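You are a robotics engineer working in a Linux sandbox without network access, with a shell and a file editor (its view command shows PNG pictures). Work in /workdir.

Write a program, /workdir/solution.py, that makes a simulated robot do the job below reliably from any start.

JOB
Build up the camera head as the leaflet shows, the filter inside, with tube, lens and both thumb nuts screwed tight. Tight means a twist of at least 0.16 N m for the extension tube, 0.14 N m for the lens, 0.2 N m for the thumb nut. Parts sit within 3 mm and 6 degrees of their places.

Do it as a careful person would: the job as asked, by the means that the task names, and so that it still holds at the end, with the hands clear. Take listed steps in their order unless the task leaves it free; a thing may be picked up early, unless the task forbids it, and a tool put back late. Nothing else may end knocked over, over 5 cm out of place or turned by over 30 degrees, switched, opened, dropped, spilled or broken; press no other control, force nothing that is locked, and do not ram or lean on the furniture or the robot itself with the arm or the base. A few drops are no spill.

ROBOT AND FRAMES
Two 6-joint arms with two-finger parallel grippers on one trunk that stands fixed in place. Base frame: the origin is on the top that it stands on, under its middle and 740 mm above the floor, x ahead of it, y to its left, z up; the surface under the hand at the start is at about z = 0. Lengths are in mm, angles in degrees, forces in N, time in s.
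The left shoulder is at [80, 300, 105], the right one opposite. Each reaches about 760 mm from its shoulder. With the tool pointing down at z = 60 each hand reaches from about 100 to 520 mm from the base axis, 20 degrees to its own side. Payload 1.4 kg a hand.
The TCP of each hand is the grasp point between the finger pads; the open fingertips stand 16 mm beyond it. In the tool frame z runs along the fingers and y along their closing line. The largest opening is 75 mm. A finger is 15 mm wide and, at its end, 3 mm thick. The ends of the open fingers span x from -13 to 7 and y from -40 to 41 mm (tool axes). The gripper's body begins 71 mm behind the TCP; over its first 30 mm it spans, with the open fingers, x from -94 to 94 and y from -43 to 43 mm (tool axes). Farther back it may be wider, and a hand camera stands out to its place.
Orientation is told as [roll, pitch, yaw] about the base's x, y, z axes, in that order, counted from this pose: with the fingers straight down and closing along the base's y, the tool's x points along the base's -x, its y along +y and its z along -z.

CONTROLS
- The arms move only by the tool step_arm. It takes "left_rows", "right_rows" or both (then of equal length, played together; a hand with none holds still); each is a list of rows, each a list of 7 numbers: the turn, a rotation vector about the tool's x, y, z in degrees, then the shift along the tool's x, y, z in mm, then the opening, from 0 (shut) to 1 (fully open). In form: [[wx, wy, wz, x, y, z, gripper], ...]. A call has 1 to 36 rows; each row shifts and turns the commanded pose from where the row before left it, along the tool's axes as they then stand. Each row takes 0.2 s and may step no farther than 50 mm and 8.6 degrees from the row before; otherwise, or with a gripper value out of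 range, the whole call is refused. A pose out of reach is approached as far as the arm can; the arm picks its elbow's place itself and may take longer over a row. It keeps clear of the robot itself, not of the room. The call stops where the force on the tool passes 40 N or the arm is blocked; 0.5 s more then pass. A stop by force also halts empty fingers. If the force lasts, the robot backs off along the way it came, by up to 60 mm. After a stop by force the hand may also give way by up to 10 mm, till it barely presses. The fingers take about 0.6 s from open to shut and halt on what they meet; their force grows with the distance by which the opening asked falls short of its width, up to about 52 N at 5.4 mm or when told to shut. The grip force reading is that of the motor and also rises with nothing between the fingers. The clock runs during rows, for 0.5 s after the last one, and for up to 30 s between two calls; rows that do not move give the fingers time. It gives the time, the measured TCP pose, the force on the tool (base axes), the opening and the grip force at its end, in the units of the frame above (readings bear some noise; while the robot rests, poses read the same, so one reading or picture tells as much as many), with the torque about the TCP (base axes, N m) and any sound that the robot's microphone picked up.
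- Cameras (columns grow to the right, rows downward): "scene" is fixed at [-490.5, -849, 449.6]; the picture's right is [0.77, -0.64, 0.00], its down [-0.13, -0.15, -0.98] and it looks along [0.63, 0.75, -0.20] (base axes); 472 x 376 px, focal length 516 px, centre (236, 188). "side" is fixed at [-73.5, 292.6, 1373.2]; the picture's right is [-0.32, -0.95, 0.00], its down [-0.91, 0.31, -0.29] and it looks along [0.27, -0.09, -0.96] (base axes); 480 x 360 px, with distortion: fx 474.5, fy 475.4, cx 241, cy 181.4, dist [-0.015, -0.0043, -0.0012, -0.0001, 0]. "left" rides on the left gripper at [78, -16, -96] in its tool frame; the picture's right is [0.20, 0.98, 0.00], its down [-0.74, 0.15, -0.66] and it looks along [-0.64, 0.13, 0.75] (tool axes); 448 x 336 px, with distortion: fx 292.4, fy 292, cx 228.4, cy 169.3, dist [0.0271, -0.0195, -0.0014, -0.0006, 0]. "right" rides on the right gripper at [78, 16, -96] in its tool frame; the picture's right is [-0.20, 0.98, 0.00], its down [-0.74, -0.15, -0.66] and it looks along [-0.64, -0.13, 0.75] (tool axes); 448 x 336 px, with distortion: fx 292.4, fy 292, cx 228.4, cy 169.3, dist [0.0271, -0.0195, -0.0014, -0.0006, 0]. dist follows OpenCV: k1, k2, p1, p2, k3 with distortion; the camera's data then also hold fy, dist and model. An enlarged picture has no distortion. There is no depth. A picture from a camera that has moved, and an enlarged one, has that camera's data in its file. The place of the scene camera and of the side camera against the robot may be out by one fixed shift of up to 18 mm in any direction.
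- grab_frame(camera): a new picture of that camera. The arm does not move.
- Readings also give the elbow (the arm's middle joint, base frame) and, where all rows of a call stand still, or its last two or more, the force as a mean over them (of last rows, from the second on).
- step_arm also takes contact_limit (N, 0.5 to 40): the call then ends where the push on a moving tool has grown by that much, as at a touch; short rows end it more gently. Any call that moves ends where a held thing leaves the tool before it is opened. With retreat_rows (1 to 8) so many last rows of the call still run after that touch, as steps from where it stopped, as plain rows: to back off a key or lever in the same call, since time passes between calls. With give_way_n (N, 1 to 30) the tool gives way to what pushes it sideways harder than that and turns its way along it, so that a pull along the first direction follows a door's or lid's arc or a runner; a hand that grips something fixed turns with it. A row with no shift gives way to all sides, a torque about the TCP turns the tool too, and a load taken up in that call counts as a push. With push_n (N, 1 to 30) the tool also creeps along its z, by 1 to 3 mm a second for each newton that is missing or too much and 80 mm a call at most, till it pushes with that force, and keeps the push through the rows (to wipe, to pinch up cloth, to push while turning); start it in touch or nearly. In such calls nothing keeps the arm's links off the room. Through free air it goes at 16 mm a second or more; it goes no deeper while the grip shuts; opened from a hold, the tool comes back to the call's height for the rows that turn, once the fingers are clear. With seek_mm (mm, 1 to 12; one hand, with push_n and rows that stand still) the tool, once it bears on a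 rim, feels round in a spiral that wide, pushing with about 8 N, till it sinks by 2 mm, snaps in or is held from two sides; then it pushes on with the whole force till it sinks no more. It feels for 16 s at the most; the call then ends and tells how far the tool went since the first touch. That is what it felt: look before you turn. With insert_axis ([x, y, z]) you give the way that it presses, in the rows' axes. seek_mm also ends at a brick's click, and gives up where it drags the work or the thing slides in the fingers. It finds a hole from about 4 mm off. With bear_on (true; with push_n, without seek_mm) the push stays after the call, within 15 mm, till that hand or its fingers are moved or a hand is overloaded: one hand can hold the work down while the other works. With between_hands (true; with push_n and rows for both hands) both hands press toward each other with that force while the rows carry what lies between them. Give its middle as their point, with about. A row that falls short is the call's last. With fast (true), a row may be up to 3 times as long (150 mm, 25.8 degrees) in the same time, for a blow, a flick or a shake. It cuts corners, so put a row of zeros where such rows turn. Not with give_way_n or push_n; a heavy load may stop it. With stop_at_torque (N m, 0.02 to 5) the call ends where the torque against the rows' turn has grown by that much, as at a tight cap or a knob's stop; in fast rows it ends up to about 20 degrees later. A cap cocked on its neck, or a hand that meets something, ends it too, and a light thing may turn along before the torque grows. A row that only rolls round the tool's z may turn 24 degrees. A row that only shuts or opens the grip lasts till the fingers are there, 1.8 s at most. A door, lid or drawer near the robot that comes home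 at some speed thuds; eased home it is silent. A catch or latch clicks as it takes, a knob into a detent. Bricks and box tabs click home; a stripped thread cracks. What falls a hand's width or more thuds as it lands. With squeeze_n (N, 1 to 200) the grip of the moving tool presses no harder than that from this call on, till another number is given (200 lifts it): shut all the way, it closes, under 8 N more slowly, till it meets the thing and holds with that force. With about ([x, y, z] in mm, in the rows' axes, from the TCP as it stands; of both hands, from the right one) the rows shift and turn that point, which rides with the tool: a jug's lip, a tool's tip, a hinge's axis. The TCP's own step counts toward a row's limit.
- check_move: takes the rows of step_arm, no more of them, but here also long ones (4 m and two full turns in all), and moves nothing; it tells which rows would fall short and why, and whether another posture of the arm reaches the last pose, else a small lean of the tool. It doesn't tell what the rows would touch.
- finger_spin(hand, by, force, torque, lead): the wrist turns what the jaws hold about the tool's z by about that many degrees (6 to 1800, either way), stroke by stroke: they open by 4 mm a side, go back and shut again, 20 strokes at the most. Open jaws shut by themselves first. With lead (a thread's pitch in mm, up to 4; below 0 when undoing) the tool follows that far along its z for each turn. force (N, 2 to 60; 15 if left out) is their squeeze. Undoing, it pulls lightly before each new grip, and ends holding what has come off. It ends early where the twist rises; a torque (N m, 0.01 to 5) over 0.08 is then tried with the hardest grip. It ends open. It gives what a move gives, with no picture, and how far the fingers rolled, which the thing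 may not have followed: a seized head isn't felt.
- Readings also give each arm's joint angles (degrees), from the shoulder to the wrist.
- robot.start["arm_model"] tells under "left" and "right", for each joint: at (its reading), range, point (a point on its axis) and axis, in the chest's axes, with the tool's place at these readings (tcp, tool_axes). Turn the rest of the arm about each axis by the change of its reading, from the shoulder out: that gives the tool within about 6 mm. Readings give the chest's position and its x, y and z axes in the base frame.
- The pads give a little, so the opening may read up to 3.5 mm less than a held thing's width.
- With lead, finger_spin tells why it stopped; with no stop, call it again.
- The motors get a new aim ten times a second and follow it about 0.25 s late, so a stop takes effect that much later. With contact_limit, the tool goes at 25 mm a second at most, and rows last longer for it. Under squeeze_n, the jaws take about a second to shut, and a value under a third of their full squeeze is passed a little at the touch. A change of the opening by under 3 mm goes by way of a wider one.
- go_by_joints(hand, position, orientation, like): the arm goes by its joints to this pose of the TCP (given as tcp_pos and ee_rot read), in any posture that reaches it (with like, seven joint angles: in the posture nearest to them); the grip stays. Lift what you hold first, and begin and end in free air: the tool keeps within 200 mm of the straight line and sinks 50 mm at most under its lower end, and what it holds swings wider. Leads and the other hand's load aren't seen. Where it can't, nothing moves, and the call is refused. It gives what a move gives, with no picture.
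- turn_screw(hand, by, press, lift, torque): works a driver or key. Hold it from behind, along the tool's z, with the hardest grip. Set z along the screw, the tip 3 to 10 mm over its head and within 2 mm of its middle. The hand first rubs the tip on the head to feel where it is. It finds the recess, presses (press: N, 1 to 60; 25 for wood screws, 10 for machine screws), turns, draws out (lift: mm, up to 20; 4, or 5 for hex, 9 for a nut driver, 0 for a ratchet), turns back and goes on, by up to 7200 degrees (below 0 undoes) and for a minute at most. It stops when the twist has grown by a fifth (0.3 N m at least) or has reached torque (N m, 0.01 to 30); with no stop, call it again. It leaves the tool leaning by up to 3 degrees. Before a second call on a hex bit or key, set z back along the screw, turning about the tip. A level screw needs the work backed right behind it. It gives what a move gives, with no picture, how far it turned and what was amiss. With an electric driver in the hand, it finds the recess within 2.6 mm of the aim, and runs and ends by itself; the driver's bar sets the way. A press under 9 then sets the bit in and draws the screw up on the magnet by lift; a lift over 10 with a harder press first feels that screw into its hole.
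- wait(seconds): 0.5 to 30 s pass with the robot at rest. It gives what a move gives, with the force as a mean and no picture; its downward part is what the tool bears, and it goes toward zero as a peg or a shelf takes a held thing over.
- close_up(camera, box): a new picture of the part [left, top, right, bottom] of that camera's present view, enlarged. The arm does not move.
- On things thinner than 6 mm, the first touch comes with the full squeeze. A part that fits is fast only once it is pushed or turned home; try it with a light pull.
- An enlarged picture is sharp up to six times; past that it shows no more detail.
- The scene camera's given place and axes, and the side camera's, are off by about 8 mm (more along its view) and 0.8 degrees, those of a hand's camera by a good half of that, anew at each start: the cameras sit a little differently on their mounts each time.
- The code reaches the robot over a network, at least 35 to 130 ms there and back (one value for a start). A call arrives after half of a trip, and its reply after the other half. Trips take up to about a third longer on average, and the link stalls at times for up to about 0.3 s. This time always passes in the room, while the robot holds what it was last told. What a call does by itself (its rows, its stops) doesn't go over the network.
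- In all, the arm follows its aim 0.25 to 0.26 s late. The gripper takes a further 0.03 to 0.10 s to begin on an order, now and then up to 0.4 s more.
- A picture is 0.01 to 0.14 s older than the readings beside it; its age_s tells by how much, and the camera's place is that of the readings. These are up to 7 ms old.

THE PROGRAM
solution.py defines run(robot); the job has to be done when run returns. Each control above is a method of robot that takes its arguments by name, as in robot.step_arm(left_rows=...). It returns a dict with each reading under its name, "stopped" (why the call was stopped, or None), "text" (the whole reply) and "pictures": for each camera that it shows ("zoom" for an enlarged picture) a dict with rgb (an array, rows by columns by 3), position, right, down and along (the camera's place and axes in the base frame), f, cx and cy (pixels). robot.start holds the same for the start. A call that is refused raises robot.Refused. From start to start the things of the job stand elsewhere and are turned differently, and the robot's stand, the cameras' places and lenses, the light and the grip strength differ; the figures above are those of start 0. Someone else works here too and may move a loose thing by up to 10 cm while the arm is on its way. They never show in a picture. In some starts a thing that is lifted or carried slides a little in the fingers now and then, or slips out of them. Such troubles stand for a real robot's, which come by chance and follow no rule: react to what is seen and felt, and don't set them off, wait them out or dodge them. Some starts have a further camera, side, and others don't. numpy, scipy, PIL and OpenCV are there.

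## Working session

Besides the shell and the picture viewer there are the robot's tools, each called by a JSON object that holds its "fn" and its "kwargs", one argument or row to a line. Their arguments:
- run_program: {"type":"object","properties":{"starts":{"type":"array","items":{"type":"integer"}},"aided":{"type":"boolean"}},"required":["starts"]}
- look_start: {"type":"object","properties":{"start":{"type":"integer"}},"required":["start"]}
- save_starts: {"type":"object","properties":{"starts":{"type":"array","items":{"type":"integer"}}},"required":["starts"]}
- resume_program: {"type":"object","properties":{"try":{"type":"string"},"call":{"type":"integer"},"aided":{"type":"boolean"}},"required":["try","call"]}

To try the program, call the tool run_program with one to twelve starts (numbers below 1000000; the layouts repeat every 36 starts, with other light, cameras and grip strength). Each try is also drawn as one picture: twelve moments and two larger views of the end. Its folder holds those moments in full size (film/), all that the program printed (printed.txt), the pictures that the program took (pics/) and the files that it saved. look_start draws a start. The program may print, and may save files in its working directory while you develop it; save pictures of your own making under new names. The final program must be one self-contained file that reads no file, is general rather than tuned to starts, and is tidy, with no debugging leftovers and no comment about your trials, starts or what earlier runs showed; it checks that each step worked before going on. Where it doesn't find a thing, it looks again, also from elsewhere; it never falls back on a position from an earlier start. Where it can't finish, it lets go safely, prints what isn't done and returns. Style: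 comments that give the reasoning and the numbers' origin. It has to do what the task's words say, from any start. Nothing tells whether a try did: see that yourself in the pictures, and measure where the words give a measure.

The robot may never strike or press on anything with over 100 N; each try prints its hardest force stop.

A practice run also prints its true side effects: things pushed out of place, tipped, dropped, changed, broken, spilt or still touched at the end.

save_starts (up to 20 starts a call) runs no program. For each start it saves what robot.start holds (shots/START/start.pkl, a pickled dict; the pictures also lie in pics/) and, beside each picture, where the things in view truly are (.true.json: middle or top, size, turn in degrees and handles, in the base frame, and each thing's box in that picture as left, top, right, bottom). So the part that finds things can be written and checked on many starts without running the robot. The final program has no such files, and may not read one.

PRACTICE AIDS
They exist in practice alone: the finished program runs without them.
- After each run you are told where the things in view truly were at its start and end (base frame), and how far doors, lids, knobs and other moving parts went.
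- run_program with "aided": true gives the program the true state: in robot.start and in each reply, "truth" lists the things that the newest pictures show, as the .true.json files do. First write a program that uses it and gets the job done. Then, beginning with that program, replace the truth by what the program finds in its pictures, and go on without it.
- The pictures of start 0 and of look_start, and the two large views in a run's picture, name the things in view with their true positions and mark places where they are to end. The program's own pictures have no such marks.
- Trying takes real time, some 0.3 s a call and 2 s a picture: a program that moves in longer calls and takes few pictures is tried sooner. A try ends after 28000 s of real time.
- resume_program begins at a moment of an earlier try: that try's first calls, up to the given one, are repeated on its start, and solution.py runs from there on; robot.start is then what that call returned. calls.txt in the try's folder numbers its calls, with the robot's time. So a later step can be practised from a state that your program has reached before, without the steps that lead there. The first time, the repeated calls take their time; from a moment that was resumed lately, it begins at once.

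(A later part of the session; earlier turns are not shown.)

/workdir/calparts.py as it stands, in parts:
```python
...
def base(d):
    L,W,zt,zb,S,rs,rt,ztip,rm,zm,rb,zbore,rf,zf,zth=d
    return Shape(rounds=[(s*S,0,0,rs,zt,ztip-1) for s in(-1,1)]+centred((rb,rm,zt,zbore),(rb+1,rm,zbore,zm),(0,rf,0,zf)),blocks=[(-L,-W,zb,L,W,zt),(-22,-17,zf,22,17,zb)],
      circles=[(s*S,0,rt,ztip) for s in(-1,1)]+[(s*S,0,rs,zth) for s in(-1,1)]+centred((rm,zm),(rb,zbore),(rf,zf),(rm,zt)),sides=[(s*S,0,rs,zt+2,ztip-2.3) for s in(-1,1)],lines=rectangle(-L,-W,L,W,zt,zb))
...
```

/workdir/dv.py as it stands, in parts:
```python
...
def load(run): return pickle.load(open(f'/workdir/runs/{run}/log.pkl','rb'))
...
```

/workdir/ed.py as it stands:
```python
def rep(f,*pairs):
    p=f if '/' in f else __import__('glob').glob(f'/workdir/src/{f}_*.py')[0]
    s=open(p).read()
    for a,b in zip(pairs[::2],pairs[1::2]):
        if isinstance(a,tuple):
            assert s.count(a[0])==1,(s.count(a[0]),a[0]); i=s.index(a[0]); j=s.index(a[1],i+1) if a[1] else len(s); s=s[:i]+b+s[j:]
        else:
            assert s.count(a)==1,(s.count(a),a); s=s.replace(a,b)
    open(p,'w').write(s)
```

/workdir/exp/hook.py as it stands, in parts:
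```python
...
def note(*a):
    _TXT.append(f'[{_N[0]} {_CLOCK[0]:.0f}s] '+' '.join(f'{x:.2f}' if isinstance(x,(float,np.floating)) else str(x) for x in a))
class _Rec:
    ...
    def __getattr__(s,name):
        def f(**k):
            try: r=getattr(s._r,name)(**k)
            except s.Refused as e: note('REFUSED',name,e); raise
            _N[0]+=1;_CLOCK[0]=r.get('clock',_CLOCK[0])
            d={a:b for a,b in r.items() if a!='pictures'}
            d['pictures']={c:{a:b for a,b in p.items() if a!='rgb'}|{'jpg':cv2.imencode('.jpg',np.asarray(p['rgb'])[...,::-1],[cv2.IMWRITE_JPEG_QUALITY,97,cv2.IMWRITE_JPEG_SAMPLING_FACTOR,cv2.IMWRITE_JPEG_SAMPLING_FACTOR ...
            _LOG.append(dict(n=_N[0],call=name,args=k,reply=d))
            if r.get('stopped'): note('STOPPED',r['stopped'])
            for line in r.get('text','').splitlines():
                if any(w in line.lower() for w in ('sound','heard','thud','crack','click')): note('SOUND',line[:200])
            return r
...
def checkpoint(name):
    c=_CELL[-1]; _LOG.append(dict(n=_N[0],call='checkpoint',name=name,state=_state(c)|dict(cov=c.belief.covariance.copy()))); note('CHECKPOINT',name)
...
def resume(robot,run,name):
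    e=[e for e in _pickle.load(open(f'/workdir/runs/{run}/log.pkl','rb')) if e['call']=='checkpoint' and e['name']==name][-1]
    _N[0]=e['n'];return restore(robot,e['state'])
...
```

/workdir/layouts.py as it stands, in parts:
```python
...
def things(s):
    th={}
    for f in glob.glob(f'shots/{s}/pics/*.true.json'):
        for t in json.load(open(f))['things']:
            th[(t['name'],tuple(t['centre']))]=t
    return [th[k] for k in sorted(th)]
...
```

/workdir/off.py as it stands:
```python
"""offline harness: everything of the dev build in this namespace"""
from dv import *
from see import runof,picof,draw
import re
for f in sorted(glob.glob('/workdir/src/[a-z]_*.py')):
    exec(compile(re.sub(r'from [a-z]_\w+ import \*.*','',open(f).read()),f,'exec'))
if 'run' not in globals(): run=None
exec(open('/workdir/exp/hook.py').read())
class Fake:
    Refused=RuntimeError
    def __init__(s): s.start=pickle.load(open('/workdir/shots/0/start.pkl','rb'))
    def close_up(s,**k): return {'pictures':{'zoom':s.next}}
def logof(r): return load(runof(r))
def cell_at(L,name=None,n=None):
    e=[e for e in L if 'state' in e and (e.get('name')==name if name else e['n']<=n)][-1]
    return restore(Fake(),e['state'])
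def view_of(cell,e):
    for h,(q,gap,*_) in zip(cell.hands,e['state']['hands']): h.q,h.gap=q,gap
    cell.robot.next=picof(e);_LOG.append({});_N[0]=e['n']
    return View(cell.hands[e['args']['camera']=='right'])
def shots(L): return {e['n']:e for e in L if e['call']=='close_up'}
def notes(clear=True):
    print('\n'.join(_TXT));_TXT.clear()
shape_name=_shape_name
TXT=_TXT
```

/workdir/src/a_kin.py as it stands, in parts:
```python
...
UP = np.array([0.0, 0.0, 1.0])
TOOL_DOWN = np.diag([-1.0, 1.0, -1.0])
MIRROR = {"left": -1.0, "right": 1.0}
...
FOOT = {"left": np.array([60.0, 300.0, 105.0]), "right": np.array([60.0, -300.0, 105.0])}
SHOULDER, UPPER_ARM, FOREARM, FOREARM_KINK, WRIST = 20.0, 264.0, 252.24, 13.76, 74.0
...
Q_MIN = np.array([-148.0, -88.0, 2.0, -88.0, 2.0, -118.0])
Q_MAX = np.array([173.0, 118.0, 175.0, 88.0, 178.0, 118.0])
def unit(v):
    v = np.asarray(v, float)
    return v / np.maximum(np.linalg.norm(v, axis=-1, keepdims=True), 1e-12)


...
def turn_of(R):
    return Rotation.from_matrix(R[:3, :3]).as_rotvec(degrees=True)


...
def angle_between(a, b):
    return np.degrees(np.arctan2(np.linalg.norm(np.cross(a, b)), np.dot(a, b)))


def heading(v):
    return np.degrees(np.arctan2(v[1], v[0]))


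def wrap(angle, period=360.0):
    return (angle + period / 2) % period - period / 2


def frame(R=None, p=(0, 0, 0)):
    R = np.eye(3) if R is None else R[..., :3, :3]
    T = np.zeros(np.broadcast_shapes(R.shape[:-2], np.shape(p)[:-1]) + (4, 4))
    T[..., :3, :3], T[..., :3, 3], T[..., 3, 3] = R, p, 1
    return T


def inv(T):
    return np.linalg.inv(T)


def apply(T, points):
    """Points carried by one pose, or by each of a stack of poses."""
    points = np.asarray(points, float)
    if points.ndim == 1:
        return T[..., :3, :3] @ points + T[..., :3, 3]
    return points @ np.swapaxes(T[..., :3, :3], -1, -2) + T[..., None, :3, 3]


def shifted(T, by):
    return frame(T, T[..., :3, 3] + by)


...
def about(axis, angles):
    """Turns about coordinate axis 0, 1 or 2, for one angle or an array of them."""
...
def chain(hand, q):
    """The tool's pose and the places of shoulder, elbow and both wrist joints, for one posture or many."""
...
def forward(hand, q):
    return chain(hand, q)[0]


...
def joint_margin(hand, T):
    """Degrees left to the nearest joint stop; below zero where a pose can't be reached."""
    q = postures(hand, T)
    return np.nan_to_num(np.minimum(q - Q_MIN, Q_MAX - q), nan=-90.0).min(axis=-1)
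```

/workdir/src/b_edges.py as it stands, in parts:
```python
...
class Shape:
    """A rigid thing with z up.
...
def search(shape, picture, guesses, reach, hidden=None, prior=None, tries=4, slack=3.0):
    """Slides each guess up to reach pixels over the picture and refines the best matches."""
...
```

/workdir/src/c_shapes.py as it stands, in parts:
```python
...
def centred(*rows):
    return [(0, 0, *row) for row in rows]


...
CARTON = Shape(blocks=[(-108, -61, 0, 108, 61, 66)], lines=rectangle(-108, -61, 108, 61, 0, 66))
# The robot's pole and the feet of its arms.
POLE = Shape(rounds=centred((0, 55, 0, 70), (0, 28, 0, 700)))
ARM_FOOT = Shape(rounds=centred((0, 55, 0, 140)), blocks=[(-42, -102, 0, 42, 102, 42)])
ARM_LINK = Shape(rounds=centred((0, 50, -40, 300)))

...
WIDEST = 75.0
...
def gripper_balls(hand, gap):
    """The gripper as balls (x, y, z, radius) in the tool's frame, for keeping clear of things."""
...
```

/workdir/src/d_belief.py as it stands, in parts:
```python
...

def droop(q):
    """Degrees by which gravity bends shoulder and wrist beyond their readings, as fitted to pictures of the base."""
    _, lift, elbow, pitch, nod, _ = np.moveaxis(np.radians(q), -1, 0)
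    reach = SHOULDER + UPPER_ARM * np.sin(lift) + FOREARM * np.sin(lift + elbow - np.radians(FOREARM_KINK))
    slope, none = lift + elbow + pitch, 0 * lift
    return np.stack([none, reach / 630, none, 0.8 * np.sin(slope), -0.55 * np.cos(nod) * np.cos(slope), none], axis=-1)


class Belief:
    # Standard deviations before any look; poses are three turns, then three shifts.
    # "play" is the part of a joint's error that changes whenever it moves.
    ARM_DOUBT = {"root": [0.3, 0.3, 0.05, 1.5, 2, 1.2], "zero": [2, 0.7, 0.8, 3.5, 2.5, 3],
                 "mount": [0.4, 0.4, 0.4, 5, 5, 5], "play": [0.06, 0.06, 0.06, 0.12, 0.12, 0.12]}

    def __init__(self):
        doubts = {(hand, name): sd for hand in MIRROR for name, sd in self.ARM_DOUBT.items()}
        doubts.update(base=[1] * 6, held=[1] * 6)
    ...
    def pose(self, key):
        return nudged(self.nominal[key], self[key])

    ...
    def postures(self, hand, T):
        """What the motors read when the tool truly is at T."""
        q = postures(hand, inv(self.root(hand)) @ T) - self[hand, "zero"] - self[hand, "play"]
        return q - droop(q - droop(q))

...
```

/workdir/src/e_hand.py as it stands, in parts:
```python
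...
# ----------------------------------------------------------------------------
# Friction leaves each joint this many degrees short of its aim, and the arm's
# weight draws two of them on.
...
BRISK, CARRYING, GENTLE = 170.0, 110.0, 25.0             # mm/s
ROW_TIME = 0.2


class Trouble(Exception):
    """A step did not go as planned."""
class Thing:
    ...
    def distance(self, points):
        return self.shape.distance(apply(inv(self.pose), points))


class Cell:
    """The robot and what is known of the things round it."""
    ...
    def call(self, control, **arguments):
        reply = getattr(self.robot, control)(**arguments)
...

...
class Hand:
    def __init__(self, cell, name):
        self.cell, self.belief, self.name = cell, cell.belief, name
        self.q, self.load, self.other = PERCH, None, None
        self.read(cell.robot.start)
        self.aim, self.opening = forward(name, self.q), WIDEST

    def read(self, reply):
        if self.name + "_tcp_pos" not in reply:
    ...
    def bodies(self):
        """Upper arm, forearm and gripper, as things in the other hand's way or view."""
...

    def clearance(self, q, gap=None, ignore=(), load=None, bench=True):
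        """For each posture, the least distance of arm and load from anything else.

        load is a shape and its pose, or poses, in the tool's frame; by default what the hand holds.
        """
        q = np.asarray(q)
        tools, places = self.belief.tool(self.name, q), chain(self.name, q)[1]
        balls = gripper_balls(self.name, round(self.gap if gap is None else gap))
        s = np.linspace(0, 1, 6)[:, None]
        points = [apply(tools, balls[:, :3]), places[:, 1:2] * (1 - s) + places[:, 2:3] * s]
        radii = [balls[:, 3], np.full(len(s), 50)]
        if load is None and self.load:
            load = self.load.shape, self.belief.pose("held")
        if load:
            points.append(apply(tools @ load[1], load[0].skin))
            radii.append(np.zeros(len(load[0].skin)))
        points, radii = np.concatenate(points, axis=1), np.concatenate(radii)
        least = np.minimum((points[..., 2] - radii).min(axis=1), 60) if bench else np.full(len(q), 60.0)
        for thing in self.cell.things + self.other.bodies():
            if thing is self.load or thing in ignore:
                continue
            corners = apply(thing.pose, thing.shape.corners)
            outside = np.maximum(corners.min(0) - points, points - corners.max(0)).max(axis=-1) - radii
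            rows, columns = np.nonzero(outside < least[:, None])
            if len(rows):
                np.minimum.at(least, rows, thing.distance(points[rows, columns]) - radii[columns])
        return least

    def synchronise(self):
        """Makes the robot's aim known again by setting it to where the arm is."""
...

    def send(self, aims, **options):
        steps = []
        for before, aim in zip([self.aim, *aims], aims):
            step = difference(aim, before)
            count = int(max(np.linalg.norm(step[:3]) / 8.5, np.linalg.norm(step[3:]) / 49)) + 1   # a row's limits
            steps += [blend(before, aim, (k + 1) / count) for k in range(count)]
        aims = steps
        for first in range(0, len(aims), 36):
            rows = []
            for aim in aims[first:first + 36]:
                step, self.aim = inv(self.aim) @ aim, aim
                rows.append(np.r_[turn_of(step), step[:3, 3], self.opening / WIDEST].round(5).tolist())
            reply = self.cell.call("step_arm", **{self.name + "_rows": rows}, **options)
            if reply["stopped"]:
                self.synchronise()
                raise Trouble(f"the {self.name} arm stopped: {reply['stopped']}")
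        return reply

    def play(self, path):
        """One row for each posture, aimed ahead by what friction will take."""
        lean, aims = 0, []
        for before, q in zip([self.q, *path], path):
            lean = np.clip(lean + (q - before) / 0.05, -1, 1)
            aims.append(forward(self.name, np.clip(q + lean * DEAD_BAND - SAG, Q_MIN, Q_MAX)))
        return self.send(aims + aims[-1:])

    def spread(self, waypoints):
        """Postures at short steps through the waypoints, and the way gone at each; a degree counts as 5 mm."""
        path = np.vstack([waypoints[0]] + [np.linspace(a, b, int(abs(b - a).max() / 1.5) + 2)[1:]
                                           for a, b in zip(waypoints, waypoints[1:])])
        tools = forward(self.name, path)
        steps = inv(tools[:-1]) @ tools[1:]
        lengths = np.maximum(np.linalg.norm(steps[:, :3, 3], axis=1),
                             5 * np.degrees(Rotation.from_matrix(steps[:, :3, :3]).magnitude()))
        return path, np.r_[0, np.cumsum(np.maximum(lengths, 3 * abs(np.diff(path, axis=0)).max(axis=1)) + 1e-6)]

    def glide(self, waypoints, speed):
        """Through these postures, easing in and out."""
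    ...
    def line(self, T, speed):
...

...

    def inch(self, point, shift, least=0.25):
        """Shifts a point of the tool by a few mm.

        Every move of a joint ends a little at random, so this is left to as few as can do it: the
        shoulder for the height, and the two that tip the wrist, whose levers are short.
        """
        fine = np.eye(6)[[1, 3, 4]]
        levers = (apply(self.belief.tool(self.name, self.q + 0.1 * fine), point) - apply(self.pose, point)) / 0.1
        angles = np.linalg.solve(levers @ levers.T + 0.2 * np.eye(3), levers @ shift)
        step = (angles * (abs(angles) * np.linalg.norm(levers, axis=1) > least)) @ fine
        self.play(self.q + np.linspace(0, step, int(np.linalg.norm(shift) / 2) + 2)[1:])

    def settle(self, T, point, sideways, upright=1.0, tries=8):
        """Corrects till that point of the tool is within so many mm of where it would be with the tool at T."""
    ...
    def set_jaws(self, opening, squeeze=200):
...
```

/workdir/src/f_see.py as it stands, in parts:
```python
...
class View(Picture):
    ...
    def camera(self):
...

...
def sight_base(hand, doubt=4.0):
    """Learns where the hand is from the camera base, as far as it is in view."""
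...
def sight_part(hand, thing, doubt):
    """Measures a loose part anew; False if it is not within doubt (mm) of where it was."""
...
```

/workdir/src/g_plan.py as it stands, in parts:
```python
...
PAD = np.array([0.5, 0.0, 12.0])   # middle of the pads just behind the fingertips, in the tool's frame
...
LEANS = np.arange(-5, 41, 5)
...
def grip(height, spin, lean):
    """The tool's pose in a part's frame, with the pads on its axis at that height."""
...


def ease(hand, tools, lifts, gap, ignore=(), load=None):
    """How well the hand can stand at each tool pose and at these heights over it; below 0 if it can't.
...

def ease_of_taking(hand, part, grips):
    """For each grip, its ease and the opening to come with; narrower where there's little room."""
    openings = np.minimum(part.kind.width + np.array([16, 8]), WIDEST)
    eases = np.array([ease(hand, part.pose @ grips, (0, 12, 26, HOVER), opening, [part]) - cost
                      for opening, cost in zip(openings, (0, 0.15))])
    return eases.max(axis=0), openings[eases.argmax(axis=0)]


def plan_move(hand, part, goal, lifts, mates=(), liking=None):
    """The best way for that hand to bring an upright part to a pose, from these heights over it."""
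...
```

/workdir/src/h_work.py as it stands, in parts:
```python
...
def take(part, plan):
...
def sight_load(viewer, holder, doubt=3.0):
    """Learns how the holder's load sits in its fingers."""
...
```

```bash
cd /workdir && cat > /tmp/p1.py <<'EOF'
import sys; sys.path.insert(0,'/workdir')
from ed import rep
rep('d',("def droop(q):","class Belief"),'''def outreach(q):
    """How far the wrist is out from the arm's foot."""
    lift, elbow = np.radians(q[..., 1]), np.radians(q[..., 2] - FOREARM_KINK)
    return SHOULDER + UPPER_ARM * np.sin(lift) + FOREARM * np.sin(lift + elbow)


def droop(q):
    """Degrees by which gravity bends shoulder and wrist beyond their readings, as fitted to pictures of the base."""
    slope, nod, none = np.radians(q[..., 1:4].sum(axis=-1)), np.radians(q[..., 4]), 0 * q[..., 0]
    return np.stack([none, outreach(q) / 630, none, 0.8 * np.sin(slope), -0.55 * np.cos(nod) * np.cos(slope), none], axis=-1)


''')
rep('e',("# Friction leaves each joint","LASH ="),'''# Friction leaves each joint this many degrees short of its aim; the shoulder's grows with its load.
DEAD_BAND = np.array([0.3, 0.1, 0.55, 0.5, 0.45, 0.46])
DEAD_BAND_PER_MM = np.array([0.0, 0.0019, 0.0, 0.0, 0.0, 0.0])
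''','''        self.aim, self.opening = forward(name, self.q), WIDEST
''','''        self.aim, self.opening = forward(name, self.q), WIDEST
        self.trim = np.zeros((2, 6))   # what this arm's joints add to the dead band, backward and forward
''','''                raise Trouble(f"the {self.name} arm stopped: {reply['stopped']}")
''','''                raise Trouble(f"the {self.name} arm stopped: {reply['stopped']}")
            if "out of reach" in reply["text"]:
                self.synchronise()
                raise Trouble(f"the {self.name} arm fell short of a pose")
''',("    def play(self","    def spread"),'''    def play(self, path, learning=0.15):
        """One row for each posture, aimed ahead by what friction will take. A miss corrects that by a share."""
        lean, aims, joints = 0, [], np.arange(6)
        for before, q in zip([self.q, *path], path):
            lean = np.clip(lean + (q - before) / 0.05, -1, 1)
            band = DEAD_BAND + DEAD_BAND_PER_MM * outreach(q) + self.trim[1 * (lean > 0), joints]
            aims.append(forward(self.name, np.clip(q + lean * band, Q_MIN, Q_MAX)))
        reply = self.send(aims + aims[-1:])
        self.trim[1 * (lean > 0), joints] += learning * np.clip(lean * (path[-1] - self.q), -0.6, 0.6)
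        self.trim = self.trim.clip(-0.3, 0.8)
        return reply

''','def inch(self, point, shift, least=0.25):','def inch(self, point, shift, least=0.25, learning=0.5):',
'int(np.linalg.norm(shift) / 2) + 2)[1:])','int(np.linalg.norm(shift) / 2) + 2)[1:], learning)')
rep('exp/hook.py',"'crack','click')): note('SOUND',line[:200])","'crack','click','out of reach')): note('SOUND',line[:200])")
EOF
python3 /tmp/p1.py; python3 - <<'EOF'
from off import *
L=logof('012_start2');e=[e for e in L if e['n']==270][0];print(e['reply']['text'][-700:])
cell=cell_at(L,n=270);h=cell.hands[1];h.read(e['reply']);print(h.clearance([h.q]),chain('right',h.q)[1],[ (round(t.distance(apply(h.pose,gripper_balls('right',75)[:,:3])).min())) for t in cell.things[:3]])
L=logof('014_start0')
for n in (110,112,116):
    e=[e for e in L if e['n']==n][0];cell=cell_at(L,n=n);cell.things=[]
    for h in cell.hands: h.read(e['reply']);h.load=None
    print([h.clearance([h.q]) for h in cell.hands])
for h in cell.hands: print(h.pose[:3,3],chain(h.name,h.q)[1][2:],h.belief.camera(h.name,h.q)[:3,3])
EOF
```

```text
left_grip_force: 0.0
left_joint angles: [0.0, -35.3, 0.0, 85.5, 83.7, 85.0, 94.9]
left_elbow: [-71.9, 300.0, 321.0]
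right_tcp_pos: [152.9, -348.8, 81.8]
right_ee_rot: [-1.7, 11.7, -9.7]
right_force: [-3.2, -2.1, 0.4]
right_torque: [0.04, -0.02, 0.09]
right_finger_gap: 74.8
right_grip_force: 0.0
right_joint angles: [-18.5, -16.2, 0.0, 131.5, 76.1, 93.5, -8.6]
right_elbow: [9.0, -283.1, 359.0]
right hand out of reach, approached as far as the arm can: row 14 (row 14: the arm would meet the robot's body; short by 3.0 mm and 5.0 degrees)
right joints allow a turn about the tool's z of: [0.0, -40.0]
chest position: [0.1, -0.1, 105.0]
chest axes: [[1.0, 0.0, 0.0], [0.0, 1.0, 0.0], [0.0, 0.0, 1.0]]
[30.04] [[  78.95 -306.4   105.  ]
 [   8.87 -282.74  358.43]
 [ 243.08 -361.81  308.21]
 [ 229.33 -357.17  235.65]] [294, 512, 44]
[array([11.7]), array([60.])]
[array([12.14]), array([59.51])]
[array([11.61]), array([58.63])]
[367.72 113.15 102.11] [[329.48  69.38 343.32]
 [329.43  69.43 269.32]] [414.13 169.16 189.38]
[405.43 -38.21 152.48] [[ 361.43 -151.65  357.63]
 [ 384.04 -140.52  288.05]] [ 441.89 -163.96  163.97]
```

```bash
cd /workdir && cat > exp/e9.py <<'EOF'
def run(robot):
    cell=Cell(robot);rng=np.random.default_rng(0);L,R=cell.hands
    for hand in cell.hands:
        hand.glide([hand.q + (0, -3, -16, 6, 0, 0)], CARRYING);hand.synchronise()
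    def rows(hand,poses):
        out=[];a=hand.aim
        for T in poses: s=inv(a)@T;a=T;out.append([*turn_of(s),*s[:3,3],1.0])
        return np.array(out).tolist()
    def ori(name,p,big):
        return about(2,heading(p-FOOT[name]))@about(1,-rng.uniform(-10,90 if big else 30))@about(0,rng.uniform(-45,45)*(1 if big else .4))@about(2,rng.uniform(-105,105))@TOOL_DOWN
    D=[]
    while len(D)<330:
        if len(D)<170:
            p=np.array([rng.uniform(250,400),rng.uniform(-100,200),rng.uniform(60,150)]);A=frame(ori('left',p,0),p)
            a=rng.uniform(-180,-10);s=p+about(2,a)[:,0]*330+UP*rng.uniform(0,150);O=ori('right',s,1);e=p+UP*rng.uniform(0,150)
            B=[frame(O,s+(e-s)*k) for k in np.linspace(0,.9,10)]
            if joint_margin('left',A)<3 or joint_margin('right',np.array(B[:8])).min()<3: continue
            t=robot.check_move(left_rows=rows(L,[A]*10),right_rows=rows(R,B))['text']
        else:
            e=FOOT['right']*(1,1,0) if len(D)<260 else np.zeros(3)
            z=rng.uniform(5,300) if len(D)%2 else rng.uniform(5,80);s=e+about(2,rng.uniform(-70,70) if len(D)<260 else rng.uniform(-30,60))[:,0]*280+UP*z;e=e+UP*z;O=ori('right',(s+e)/2,len(D)%3==0)
            B=[frame(O,s+(e-s)*k) for k in np.linspace(0,.9,10)];A=L.aim
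            if joint_margin('right',np.array(B[:7])).min()<3: continue
            t=robot.check_move(right_rows=rows(R,B))['text']
        D.append((A,B,t))
    _pickle.dump(D,open('probe.pkl','wb'));print(D[0][2][:700])
EOF
python3 build.py exp/e9.py
```

```text
1422 lines
```

{"fn": "run_program", "kwargs": {
  "starts": [0]
}}

```text
start 0: the program ran to its end; ended at 34 s after 334 calls; force stops 0; side effects: none; picture: runs/015_start0/film.png
truly, at the start (base frame, mm): red filter middle [424.0, 453.0, 5.0], turned 92.0 degrees; ring light middle [384.0, -29.0, 8.0], turned 4.0 degrees; spacer middle [386.0, 175.0, 28.0], turned -169.0 degrees; spacer middle [289.0, 167.0, 28.0], turned -17.0 degrees; extension tube middle [182.0, 167.0, 9.0], turned -65.0 degrees; lens middle [492.0, 167.0, 19.0], turned 1.0 degrees; thumb nut middle [233.0, 32.0, 8.0], turned 79.0 degrees; thumb nut middle [300.0, 58.0, 8.0], turned 128.0 degrees; optics board middle [370.0, 320.0, 11.0], turned -90.0 degrees; light rest middle [361.0, -108.0, 6.0], turned -120.0 degrees; leaflet middle [646.0, 62.0, 133.0], turned -97.0 degrees
truly, at the end (base frame, mm): red filter middle [424.0, 453.0, 5.0], turned 92.0 degrees; ring light middle [384.0, -29.0, 8.0], turned 4.0 degrees; spacer middle [386.0, 175.0, 28.0], turned -169.0 degrees; spacer middle [289.0, 167.0, 28.0], turned -17.0 degrees; extension tube middle [182.0, 167.0, 9.0], turned -65.0 degrees; lens middle [492.0, 167.0, 19.0], turned 1.0 degrees; thumb nut middle [233.0, 32.0, 8.0], turned 79.0 degrees; thumb nut middle [300.0, 58.0, 8.0], turned 128.0 degrees; optics board middle [370.0, 320.0, 11.0], turned -90.0 degrees; light rest middle [361.0, -108.0, 6.0], turned -120.0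 degrees; leaflet middle [646.0, 62.0, 133.0], turned -97.0 degrees
right hand would fall short: row 8, 9, 10 (row 8: the arm would meet the other arm; short by 5.0 mm and 0.0 degrees; another posture of the arm reaches the last pose)
[334 6s] end real 70.25 cpu 0.85
```

```bash
cd /workdir && cat > t17.py <<'EOF'
from off import *
from scipy.optimize import least_squares
from collections import Counter
D=pickle.load(open('runs/015_start0/probe.pkl','rb'));C={};why=Counter()
for i,(A,B,t) in enumerate(D):
    m=re.search(r'right hand would fall short: [^(]*\(row (\d+): ([^;]*); short by ([\d.]+) mm and ([\d.]+)',t)
    why[(i<170,i<260,m and m[2],m and int(m[1])>1)]+=1
    if not m or int(m[1])<2 or 'meet' not in m[2] or float(m[4])>0.5: continue
    k=int(m[1])-1;T=shifted(B[k],unit(B[0][:3,3]-B[1][:3,3])*float(m[3]))
    C.setdefault(0 if i<170 else 1 if i<260 else 2,[]).append((A,T))
print(why)
def seg(a,b,n=14): return np.linspace(a,b,n)
def parts(name,T):
    pl=chain(name,postures(name,T))[1]
    return dict(fore=seg(pl[1],pl[2]),wr=seg(pl[2],pl[3]),body=seg(pl[3],apply(T,np.array([-44,0,-75.]))),tcp=seg(apply(T,np.array([0,0,-70.])),T[:3,3]),cam=apply(T,np.array([[78,16*MIRROR[name],-96.]])),rail=apply(T,seg((-44,-43,-80),(-44,43,-80))))
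from scipy.spatial.distance import cdist
R={}
for A,T in C[0]:
    a,b=parts('left',A),parts('right',T)
    for x in a:
        for y in b: R.setdefault((x,y),[]).append(cdist(a[x],b[y]).min())
    ba,bb=gripper_balls('left',75),gripper_balls('right',75)
    R.setdefault('balls',[]).append((cdist(apply(A,ba[:,:3]),apply(T,bb[:,:3]))-ba[:,3:]-bb[:,3]).min())
for k,v in R.items():
    if k=='balls' or np.percentile(v,15)-min(v)<14: print(k,np.percentile(v,[0,5,15,30,50,75,95,100]).round())
for g,ax in ((1,seg(FOOT['right']*(1,1,0),FOOT['right'])),(2,seg((0,0,0),(0,0,700),80))):
    R={}
    for A,T in C[g]:
        for y,p in parts('right',T).items(): R.setdefault(y,[]).append(cdist(ax,p).min())
        bb=gripper_balls('right',75);R.setdefault('balls',[]).append((Thing(*((ARM_FOOT,frame(p=ax[0])) if g==1 else (POLE,frame()))).distance(apply(T,bb[:,:3]))-bb[:,3]).min())
    for k,v in R.items(): print(g,k,np.percentile(v,[0,5,15,30,50,75,95,100]).round())
EOF
python3 t17.py
```

```text
Counter({(True, True, 'the arm would meet the other arm', True): 100, (False, True, "the arm would meet the robot's body", True): 87, (False, False, "the arm would meet the robot's body", True): 61, (True, True, None, None): 40, (True, True, "the arm would meet the robot's body", False): 19, (False, False, None, None): 6, (True, True, 'joint 4 at its end (1 is at the shoulder)', False): 5, (True, True, "the arm would meet the robot's body", True): 3, (False, True, 'joint 4 at its end (1 is at the shoulder)', True): 3, (True, True, 'joint 6 at its end (1 is at the shoulder)', True): 2, (True, True, 'joint 4 at its end (1 is at the shoulder)', True): 1, (False, False, 'joint 6 at its end (1 is at the shoulder)', False): 1, (False, False, "the arm would meet the robot's body", False): 1, (False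, False, 'joint 3 at its end (1 is at the shoulder)', True): 1})
balls [-41. -18. -13.  -9.   6.  27.  56. 203.]
1 fore [122. 146. 174. 191. 207. 224. 237. 240.]
1 wr [ 96. 125. 144. 164. 181. 207. 226. 231.]
1 body [ 96. 119. 129. 138. 145. 170. 203. 210.]
1 tcp [ 66.  88. 103. 112. 124. 140. 166. 173.]
1 cam [ 67.  78.  86.  90. 104. 143. 181. 207.]
1 rail [ 83.  94. 102. 111. 123. 157. 203. 212.]
1 balls [-13.  -5.  -1.   3.   6.  12.  17.  35.]
2 fore [  4.  45.  63.  80.  99. 121. 196. 218.]
2 wr [  4.  29.  53.  75.  95. 120. 154. 196.]
2 body [  9.  17.  54.  75.  93. 110. 133. 154.]
2 tcp [ 35.  45.  52.  74.  85. 101. 135. 215.]
2 cam [ 12.  27.  36.  60.  86. 138. 207. 255.]
2 rail [  3.  13.  45.  60.  81. 104. 143. 156.]
2 balls [-58. -44. -35. -21. -12.  -7.  -3.  71.]
```

```bash
cd /workdir && cat >> t17.py <<'EOF'
print()
def allb(name,T):
    pl=chain(name,postures(name,T))[1];b=gripper_balls(name,75)
    return np.vstack([apply(T,b[:,:3]),seg(pl[1],pl[2]),seg(pl[2],pl[3],4)]),np.r_[b[:,3],[40]*18]
o=[]
for A,T in C[0]:
    (a,ra),(b,rb)=allb('left',A),allb('right',T);d=cdist(a,b)-ra[:,None]-rb;i,j=np.unravel_index(d.argmin(),d.shape)
    o.append((d.min().round(),apply(inv(A),a[i]).round(),ra[i].round(),apply(inv(T),b[j]).round(),rb[j].round(),'mid',apply(inv(A),(a[i]+b[j])/2).round(),apply(inv(T),(a[i]+b[j])/2).round()))
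for x in sorted(o,key=lambda x:-x[0])[:26]: print(*x)
EOF
python3 t17.py | tail -26 | sed -E 's/\.0//g; s/\.//g; s/ +/ /g'; ls runs/014_start0/film
```

```text
203 [ 82 -17 -100] 22 [-8 39 12] 1 mid [186 15 -68] [-89 42 91]
147 [ 30 -114 -244] 40 [-85 -45 -66] 8 mid [ -43 -159 -199] [-170 -45 -17]
145 [ 82 -17 -100] 22 [-74 -44 -48] 6 mid [126 -91 -97] [-116 -84 17]
62 [ -44 0 -145] 40 [-85 45 -66] 8 mid [ -62 -52 -146] [-129 76 -56]
56 [ -44 -0 -166] 40 [-84 -22 -81] 10 mid [ -91 -24 -166] [-137 -19 -74]
52 [ -47 -2 -191] 40 [ -44 0 -145] 40 mid [-104 33 -188] [-102 31 -149]
50 [ -25 -3 -247] 40 [ -44 -0 -175] 40 mid [ -58 -59 -250] [ -82 -53 -180]
48 [ 4 -84 -254] 40 [ -44 -0 -166] 40 mid [ -54 -111 -265] [-105 -19 -162]
47 [ -44 0 -145] 40 [ 82 17 -100] 22 mid [ -92 25 -141] [ 122 -21 -101]
45 [ -38 -0 -190] 40 [ -44 -0 -205] 40 mid [ -21 60 -183] [ -69 37 -250]
45 [ -44 -0 -145] 40 [ 82 17 -100] 22 mid [ -74 44 -144] [131 22 -80]
45 [ 82 -17 -100] 22 [ -5 -42 -18] 4 mid [ 70 -50 -102] [-10 -76 -9]
44 [ -44 0 -205] 40 [ -44 -0 -205] 40 mid [ -71 -55 -213] [ -88 43 -201]
42 [-84 -33 -81] 10 [-79 44 -54] 7 mid [-97 -55 -97] [-87 72 -47]
40 [ -5 -51 -66] 13 [-74 -44 -48] 6 mid [ -9 -72 -86] [-93 -53 -27]
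39 [-13 -50 -66] 13 [ -5 51 -66] 13 mid [-16 -81 -77] [ 4 82 -64]
38 [ -5 -51 -66] 13 [-79 44 -54] 7 mid [-10 -73 -84] [-98 58 -37]
38 [ -45 -1 -191] 40 [ -44 0 -205] 40 mid [ -96 28 -189] [ -30 47 -238]
37 [ -47 0 -191] 40 [ -44 -0 -205] 40 mid [ -65 56 -189] [ -37 54 -227]
37 [ -44 -0 -166] 40 [ -44 0 -205] 40 mid [ -87 39 -164] [ -73 46 -226]
37 [-85 45 -66] 8 [-18 39 -0] 2 mid [-108 45 -59] [-27 57 11]
36 [-84 33 -81] 10 [ -5 51 -66] 13 mid [-109 47 -90] [ -0 80 -62]
35 [ -44 0 -145] 40 [ -44 0 -205] 40 mid [-101 -4 -150] [ -91 23 -228]
31 [-84 33 -81] 10 [-79 44 -54] 7 mid [-106 34 -92] [-92 62 -42]
28 [-32 -49 -66] 11 [-55 42 -36] 5 mid [-36 -69 -75] [-64 53 -19]
28 [ -44 -0 -166] 40 [-84 11 -81] 10 mid [ -75 -23 -167] [-122 11 -74]
00_0s.png
01_23s.png
02_42s.png
03_69s.png
04_88s.png
05_108s.png
06_131s.png
07_155s.png
08_182s.png
09_220s.png
10_259s.png
11_290s.png
```

View /workdir/runs/014_start0/film.png

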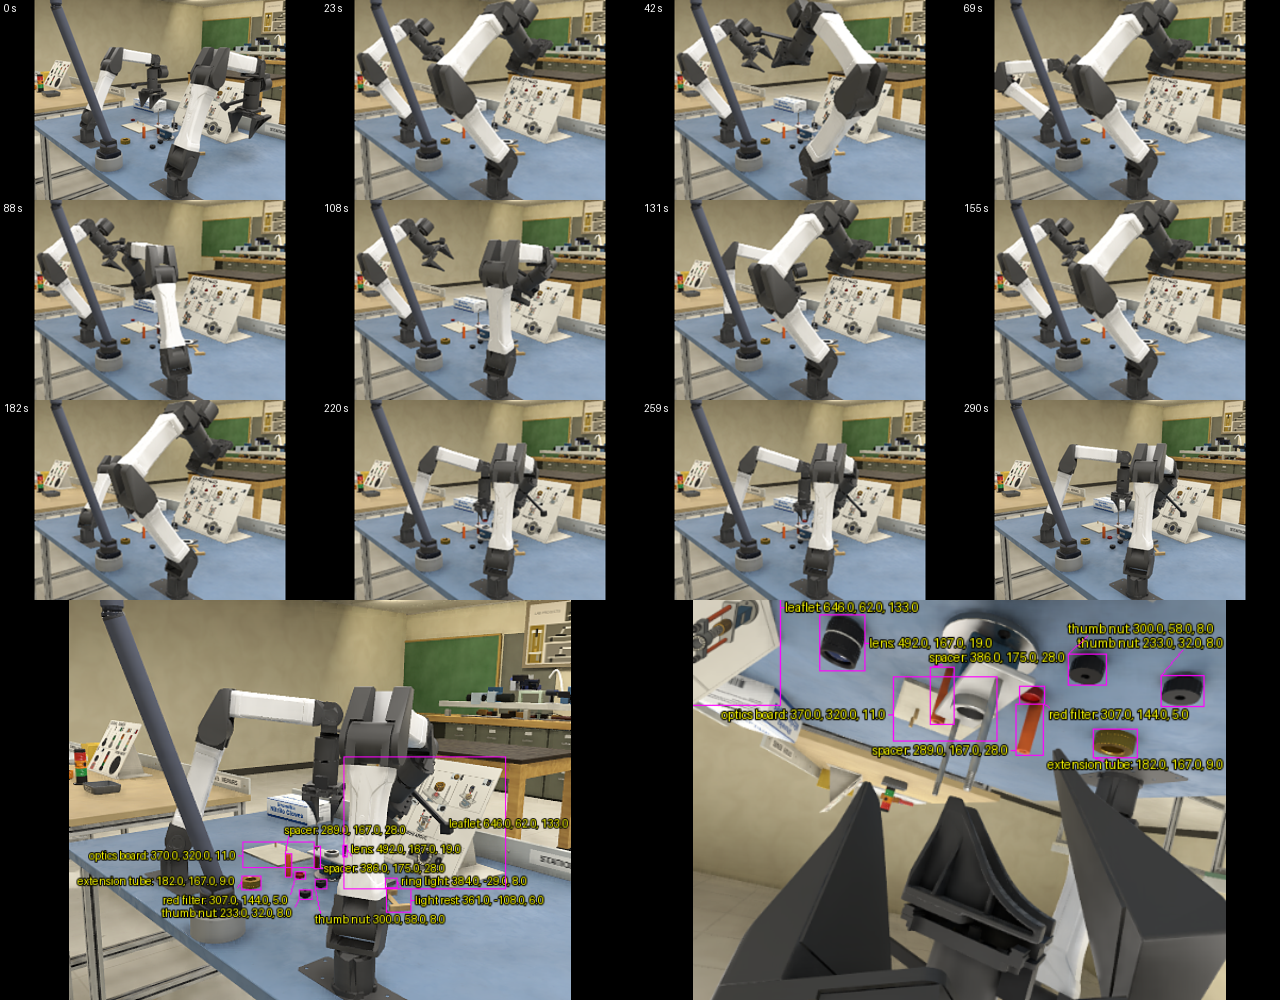

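```bash
cd /workdir && cat > /tmp/p1.py <<'EOF'
import sys; sys.path.insert(0,'/workdir')
from ed import rep
rep('c',("# The robot's pole and","ARM_LINK"),'''# The robot's pole and the feet of its arms, with the berth that the robot itself keeps from them.
POLE = Shape(rounds=centred((0, 60, 0, 70)),
             hulls=[[(x + back, y, z) for x in (-45, 45) for y in (-45, 45) for back, z in ((-10, 0), (-220, 700))]])
ARM_FOOT = Shape(rounds=centred((0, 80, 0, 160)), blocks=[(-45, -105, 0, 45, 105, 42)])
''')
rep('e','''ROW_TIME = 0.2
''','''ROW_TIME = 0.2
BERTH = 55.0   # the robot refuses to bring one arm much nearer than this to the other
''',("        for thing in self.cell.things + self.other.bodies():","        return least"),'''        for thing, berth in [(t, 0) for t in self.cell.things] + [(t, BERTH) for t in self.other.bodies()]:
            if thing is self.load or thing in ignore:
                continue
            corners = apply(thing.pose, thing.shape.corners)
            outside = np.maximum(corners.min(0) - points, points - corners.max(0)).max(axis=-1) - radii - berth
            rows, columns = np.nonzero(outside < least[:, None])
            if len(rows):
                np.minimum.at(least, rows, thing.distance(points[rows, columns]) - radii[columns] - berth)
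''')
rep('g','''def ease_of_taking(''','''def plan_strokes(hand, part, pose, drop):
    """The lean and the spins of the longest free stroke round a part that sinks from this pose by up to drop."""
    spins, kind, best = np.arange(0, 360, 4), part.kind, (0, None, None)
    tools = pose @ grip(kind.grip_height, spins, LEANS[:, None])
    free = ease(hand, tools, (-drop, 2), kind.width + 7, [part]) > 0.85
    for lean, row in zip(LEANS, free):
        for first in np.nonzero(row & ~np.roll(row, 1))[0]:
            span = 4 * (np.argmin(np.roll(row, -first)) - 1)
            middle, span = spins[first] + span / 2, min(span, 140)
            if span * (1 - 0.015 * abs(lean)) > best[0]:
                best = span * (1 - 0.015 * abs(lean)), lean, (middle + span / 2, middle - span / 2)
    return best[1:]


def ease_of_taking(''')
EOF
python3 /tmp/p1.py
cat > exp/util.py <<'EOF'
def best_plan(cell,part,seat):
    goal=cell.base.pose@seat.pose
    plans=[plan_move(h,part,goal,(seat.entry+3,seat.entry+20)) for h in cell.hands]
    note('plans',[p and round(p.worth,2) for p in plans])
    plan=max((p for p in plans if p),key=lambda p:p.worth)
    note('plan',plan.hand.name,'lean',180-angle_between(plan.grip[:3,2],UP),plan.hand.postures(part.pose@plan.grip),plan.hand.postures(plan.end))
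    return plan
def feel(hand,tag=''):
    r=hand.cell.call('wait',seconds=0.6);n=hand.name
    note('FEEL',tag,np.array(r[n+'_force']),np.array(r[n+'_torque']),'gap',r[n+'_finger_gap'],r[n+'_grip_force'],'aim-q',(postures(n,hand.aim)-hand.q).round(1))
    return r[n+'_torque'][2]
def where(cell,part): 
    P=inv(cell.base.pose)@part.pose;return P[:3,3],round(angle_between(P[:3,2],UP),1)
def screw_test(cell,hand,part,count,squeeze=10):
    kind=part.kind;z=where(cell,part)[0][2];xy=part.on_base[:2,3]
    lean,(a,b)=plan_strokes(hand,part,cell.base.pose@frame(p=(*xy,z)),z-part.on_base[2,3]);note('STROKES',lean,a,b);part.on_base=None
    def tool(s,dz=0): return cell.base.pose@frame(p=(*xy,z+dz))@grip(kind.grip_height,s,lean)
    now=heading((inv(cell.base.pose)@hand.pose)[:3,1])-90;now=(a+b)/2+wrap(now-(a+b)/2);note('now',now)
    hand.line(tool(now),GENTLE)
    for k in range(count):
        hand.glide(hand.postures(tool(np.linspace(now,a,12))),BRISK)
        hand.settle(tool(a),PAD,0.9,1.2,3)
        hand.set_jaws(0,squeeze);feel(hand,'shut')
        for s0,s1 in zip(np.linspace(a,b,3)[:-1],np.linspace(a,b,3)[1:]):
            hand.play(hand.postures(tool(np.linspace(s0,s1,int((s0-s1)/5)+2)[1:],-0.7)),0);tz=feel(hand,f'turn {s1:.0f}')
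        hand.set_jaws(kind.width+7);now=b
        sight_part(hand.other,part,4);note('AT',k,*where(cell,part));z=where(cell,part)[0][2]
        if abs(tz)>0.13: 
            squeeze*=1.5;checkpoint(f'tight {squeeze:.0f}')
            if squeeze>60: break
EOF
cat > exp/e10.py <<'EOF'
def run(robot):
    cell=resume(robot,'014_start2','offered extension tube');hand=next(h for h in cell.hands if h.load);part=hand.load
    for _ in range(4):
        hand.inch(cell.belief.pose('held')[:3,3],-3.5*UP);feel(hand)
        sight_load(hand,hand);sight_load(hand.other,hand);note('AT',*where(cell,part))
    hand.trim*=0
    hand.play([hand.q]);hand.load=None;hand.set_jaws(part.kind.width+7)
    for h in cell.hands: sight_base(h);sight_part(h,part,5);note('AT',*where(cell,part))
    part.on_base=frame(p=(0,0,55));checkpoint('set')
    screw_test(cell,hand,part,20)
EOF
python3 build.py exp/ready.py exp/util.py exp/e10.py
```

```text
1484 lines
```

{"fn": "resume_program", "kwargs": {
  "try": "014_start2",
  "call": 190
}}

```text
start 2: the program ran to its end; ended at 627 s after 201 calls; force stops 0; side effects: none; picture: runs/016_start2/film.png
truly, at the start (base frame, mm): red filter middle [347.0, -135.0, 5.0], turned 41.0 degrees; ring light middle [207.0, -416.0, 8.0], turned -51.0 degrees; spacer middle [413.0, 107.0, 34.0], turned 140.0 degrees; spacer middle [260.0, -8.0, 28.0], turned -13.0 degrees; extension tube middle [430.0, -145.0, 9.0], turned -80.0 degrees; lens middle [491.0, 257.0, 19.0], turned -115.0 degrees; thumb nut middle [207.0, 102.0, 8.0], turned -70.0 degrees; thumb nut middle [213.0, -374.0, 8.0], turned -150.0 degrees; light rest middle [410.0, -270.0, 6.0], turned -90.0 degrees; optics board middle [370.0, 170.0, 11.0], turned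 -90.0 degrees; box of nitrile gloves middle [690.0, 480.0, 33.0], turned -86.0 degrees; leaflet middle [667.0, 11.0, 133.0], turned -95.0 degrees
truly, at the end (base frame, mm): red filter middle [370.0, -50.0, 59.0], turned -144.0 degrees; ring light middle [207.0, -416.0, 8.0], turned -51.0 degrees; spacer middle [413.0, 107.0, 34.0], turned 140.0 degrees; spacer middle [260.0, -8.0, 28.0], turned -13.0 degrees; extension tube middle [370.0, -50.0, 65.0], turned 47.0 degrees; lens middle [491.0, 257.0, 19.0], turned -115.0 degrees; thumb nut middle [207.0, 102.0, 8.0], turned -70.0 degrees; thumb nut middle [213.0, -374.0, 8.0], turned -150.0 degrees; optics board middle [370.0, 170.0, 11.0], turned -90.0 degrees; light rest middle [410.0, -270.0, 6.0], turned -90.0 degrees; leaflet middle [667.0, 11.0, 133.0], turned -95.0 degrees
Traceback (most recent call last):
  File "solution.py", line 1481, in run
    try: _run(_Rec(robot))
         ~~~~^^^^^^^^^^^^^
  File "solution.py", line 1419, in run
    screw_test(cell,hand,part,20)
    ~~~~~~~~~~^^^^^^^^^^^^^^^^^^^
  File "solution.py", line 1402, in screw_test
    hand.play(hand.postures(tool(np.linspace(s0,s1,int((s0-s1)/5)+2)[1:],-0.7)),0);tz=feel(hand,f'turn {s1:.0f}')
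    ~~~~~~~~~^^^^^^^^^^^^^^^^^^^^^^^^^^^^^^^^^^^^^^^^^^^^^^^^^^^^^^^^^^^^^^^^^^^^^
  File "solution.py", line 727, in play
    reply = self.send(aims + aims[-1:])
  File "solution.py", line 714, in send
    raise Trouble(f"the {self.name} arm stopped: {reply['stopped']}")
<run_path>.Trouble: the right arm stopped: stopped in row 1 (right hand): the held thing left the tool; the commanded pose is now the measured one

[391 627s] end real 193.24 cpu 3.69
```

```bash
cd /workdir && ./nt 016_start2 begin 400 | grep -E "FEEL|AT|STROK|now|SOUND|STOP" | sed -E 's/ gap.*aim-q//' | awk 'NR<20 || !/shut/' | cut -c1-110
```

```text
192 FEEL [-0.6 -0.2 0.8] [-0.03 0.06 -0.02] [0. 1.1 -0.4 -0.1 0.1 0.]
194 AT [0.76 0.13 59.85] 0.30
196 FEEL [-1. -0.1 3.9] [0.02 -0.12 -0.03] [0. 1.3 -0.1 -0.2 -0.1 0.]
198 AT [0.5 0.12 57.84] 0.30
200 FEEL [-3.6 -2.6 2.5] [0.09 -0.17 -0.01] [-0. 1.6 0.1 -0.4 -0.1 -0.]
202 AT [0.29 0.04 57.74] 0.30
204 FEEL [-2.5 -1.4 3.3] [0.09 -0.14 0.04] [-0. 1.9 0. -0.4 0. -0.]
206 AT [0.33 -0.01 57.65] 0.30
210 AT [0.38 0.08 58.17] 0.20
212 AT [0.39 -0.13 58.18] 0.10
212 STROKES 15 308.00 232.00
212 now 349.91
219 FEEL shut [-4.8 -2.1 0.1] [-0.01 -0.13 0.11] [0. 1.1 -0.5 -1.3 0.8 1.3]
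221 FEEL turn 270 [-3.1 -3.3 -0.6] [0.11 -0.07 0.07] [0.5 1.4 -0.8 0.4 1.2 1.]
223 FEEL turn 232 [-3.2 -3.1 -0.5] [0.06 0.03 0.06] [0.2 1.5 -1. 0.9 1.1 0.9]
225 AT 0 [0.39 -0.13 58.18] 0.10
231 FEEL shut [1.9 1.9 0.7] [0.03 0.1 -0.06] [0.5 -0.1 -0.4 1.1 -0. -0.3]
233 FEEL turn 270 [-3.7 -2.9 -0.1] [-0.02 -0.04 0.06] [0.5 1.1 -0.9 1.1 0.9 0.9]
235 FEEL turn 232 [-2.1 -1.6 0.8] [0.09 0. 0.1] [0.5 0.9 -0.5 0.7 0.6 1.1]
237 AT 1 [0.39 -0.13 58.18] 0.10
245 FEEL turn 270 [-1.7 -2.1 0.4] [0.26 -0.03 0.04] [0.6 0.7 -0. 0.2 1.1 0.6]
247 FEEL turn 232 [-3.6 -3.3 0.2] [0.23 -0.11 0.07] [0.6 1.3 -0.9 1. 1. 1.3]
249 AT 2 [0.39 -0.13 58.18] 0.10
257 FEEL turn 270 [-4.1 -3.1 0.4] [0.22 -0.04 0.04] [0.7 1. -0.4 0.4 1.5 1.]
259 FEEL turn 232 [-4.1 -3.5 0.4] [0.23 -0.14 0.06] [0.6 1.3 -0.7 0.8 1. 0.9]
261 AT 3 [0.39 -0.13 58.18] 0.10
269 FEEL turn 270 [-3.1 -3.2 0.] [0.07 -0.03 0.05] [0.8 1.3 -1. 1. 1.2 1.2]
271 FEEL turn 232 [-4.7 -4.2 -0.4] [0.23 -0.13 0.06] [0.7 1.1 -0.7 0.8 1. 1.3]
273 AT 4 [0.39 -0.13 58.18] 0.10
281 FEEL turn 270 [-3.5 -2.8 -0.1] [0.16 -0.05 0.1] [0.8 1.1 -0.5 0.3 1.4 1.5]
283 FEEL turn 232 [-0.3 -0.7 0.1] [0.11 0.05 0.08] [0.7 0.8 -0.2 0.2 1.2 1.1]
285 AT 5 [0.39 -0.13 58.18] 0.10
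293 FEEL turn 270 [-3.1 -2.8 -0.1] [0.21 -0.06 0.07] [0.9 1.2 -0.6 0.8 1.1 1.]
295 FEEL turn 232 [-0.5 -1. 0.3] [0.16 -0.04 0.08] [0.8 1.2 -0.6 0.8 1. 1.4]
297 AT 6 [0.39 -0.13 58.18] 0.10
305 FEEL turn 270 [-2. -2.1 -0.4] [0.06 -0.05 0.09] [0.9 1.2 -0.7 0.9 1.1 1.4]
307 FEEL turn 232 [-3.1 -2.6 0.1] [0.12 0.04 0.12] [0.9 1. -0.5 0.7 1. 1.5]
309 AT 7 [0.39 -0.13 58.18] 0.10
317 FEEL turn 270 [-3. -3.2 0.6] [0.13 -0.03 0.06] [1. 1.2 -0.8 1.3 0.9 1.5]
319 FEEL turn 232 [-3.4 -4.5 -0.6] [0.17 -0.15 0.05] [1.1 1.1 -0.4 0.7 0.6 1.4]
321 AT 8 [0.39 -0.13 58.18] 0.10
329 FEEL turn 270 [-3.5 -3.2 0.3] [0.16 -0.03 0.09] [1.1 1.2 -0.6 0.7 1.3 1.6]
331 FEEL turn 232 [-5.6 -3.3 1.] [0.17 -0.09 0.05] [1. 1.1 -0.5 0.6 1. 1.3]
333 AT 9 [0.39 -0.13 58.18] 0.10
341 FEEL turn 270 [-3.6 -3.9 -0.6] [0.25 -0.04 0.05] [1.3 1. -0.2 0.7 1.2 1.7]
343 FEEL turn 232 [-3.1 -3.3 0.] [0.26 -0.18 0.08] [1.2 1. -0.3 0.6 0.7 1.6]
345 AT 10 [0.39 -0.13 58.18] 0.10
353 FEEL turn 270 [-4.6 -3.8 -0.8] [0.21 -0.03 0.08] [1.1 1.5 -0.7 -0.6 2.3 1.6]
355 FEEL turn 232 [-9.2 -10.7 -4.8] [2.57 -1.62 1.36] [1. 1.8 -1.4 2. 2.9 8.1]
357 AT 11 [0.39 -0.13 58.18] 0.10
365 FEEL turn 270 [-4.3 -4.4 0.1] [0.18 0.03 0.09] [0.8 1.4 -0.8 -1.1 2.3 1.5]
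367 FEEL turn 232 [-7.2 -6.5 -0.3] [1.82 -1.15 1.07] [0.7 1.6 -1.1 1.3 3.5 7.]
369 AT 12 [0.39 -0.13 58.18] 0.10
377 FEEL turn 270 [-5.3 -3.3 0.6] [0.04 -0.03 0.11] [0.9 1.5 -0.3 -1.4 2.2 1.8]
379 FEEL turn 232 [-9.7 -11. -4.6] [2.38 -1.56 1.21] [0.9 1.7 -0.8 1. 3.3 7.3]
381 AT 13 [0.39 -0.13 58.18] 0.10
389 FEEL turn 270 [-7.4 -1.2 2.2] [0.18 -0.03 -0.01] [0.3 1.6 0. -5.2 4.3 1.2]
390 STOPPED stopped in row 1 (right hand): the held thing left the tool; the commanded pose is now the measure
<run_path>.Trouble: the right arm stopped: stopped in row 1 (right hand): the held thing left the tool; the co
```

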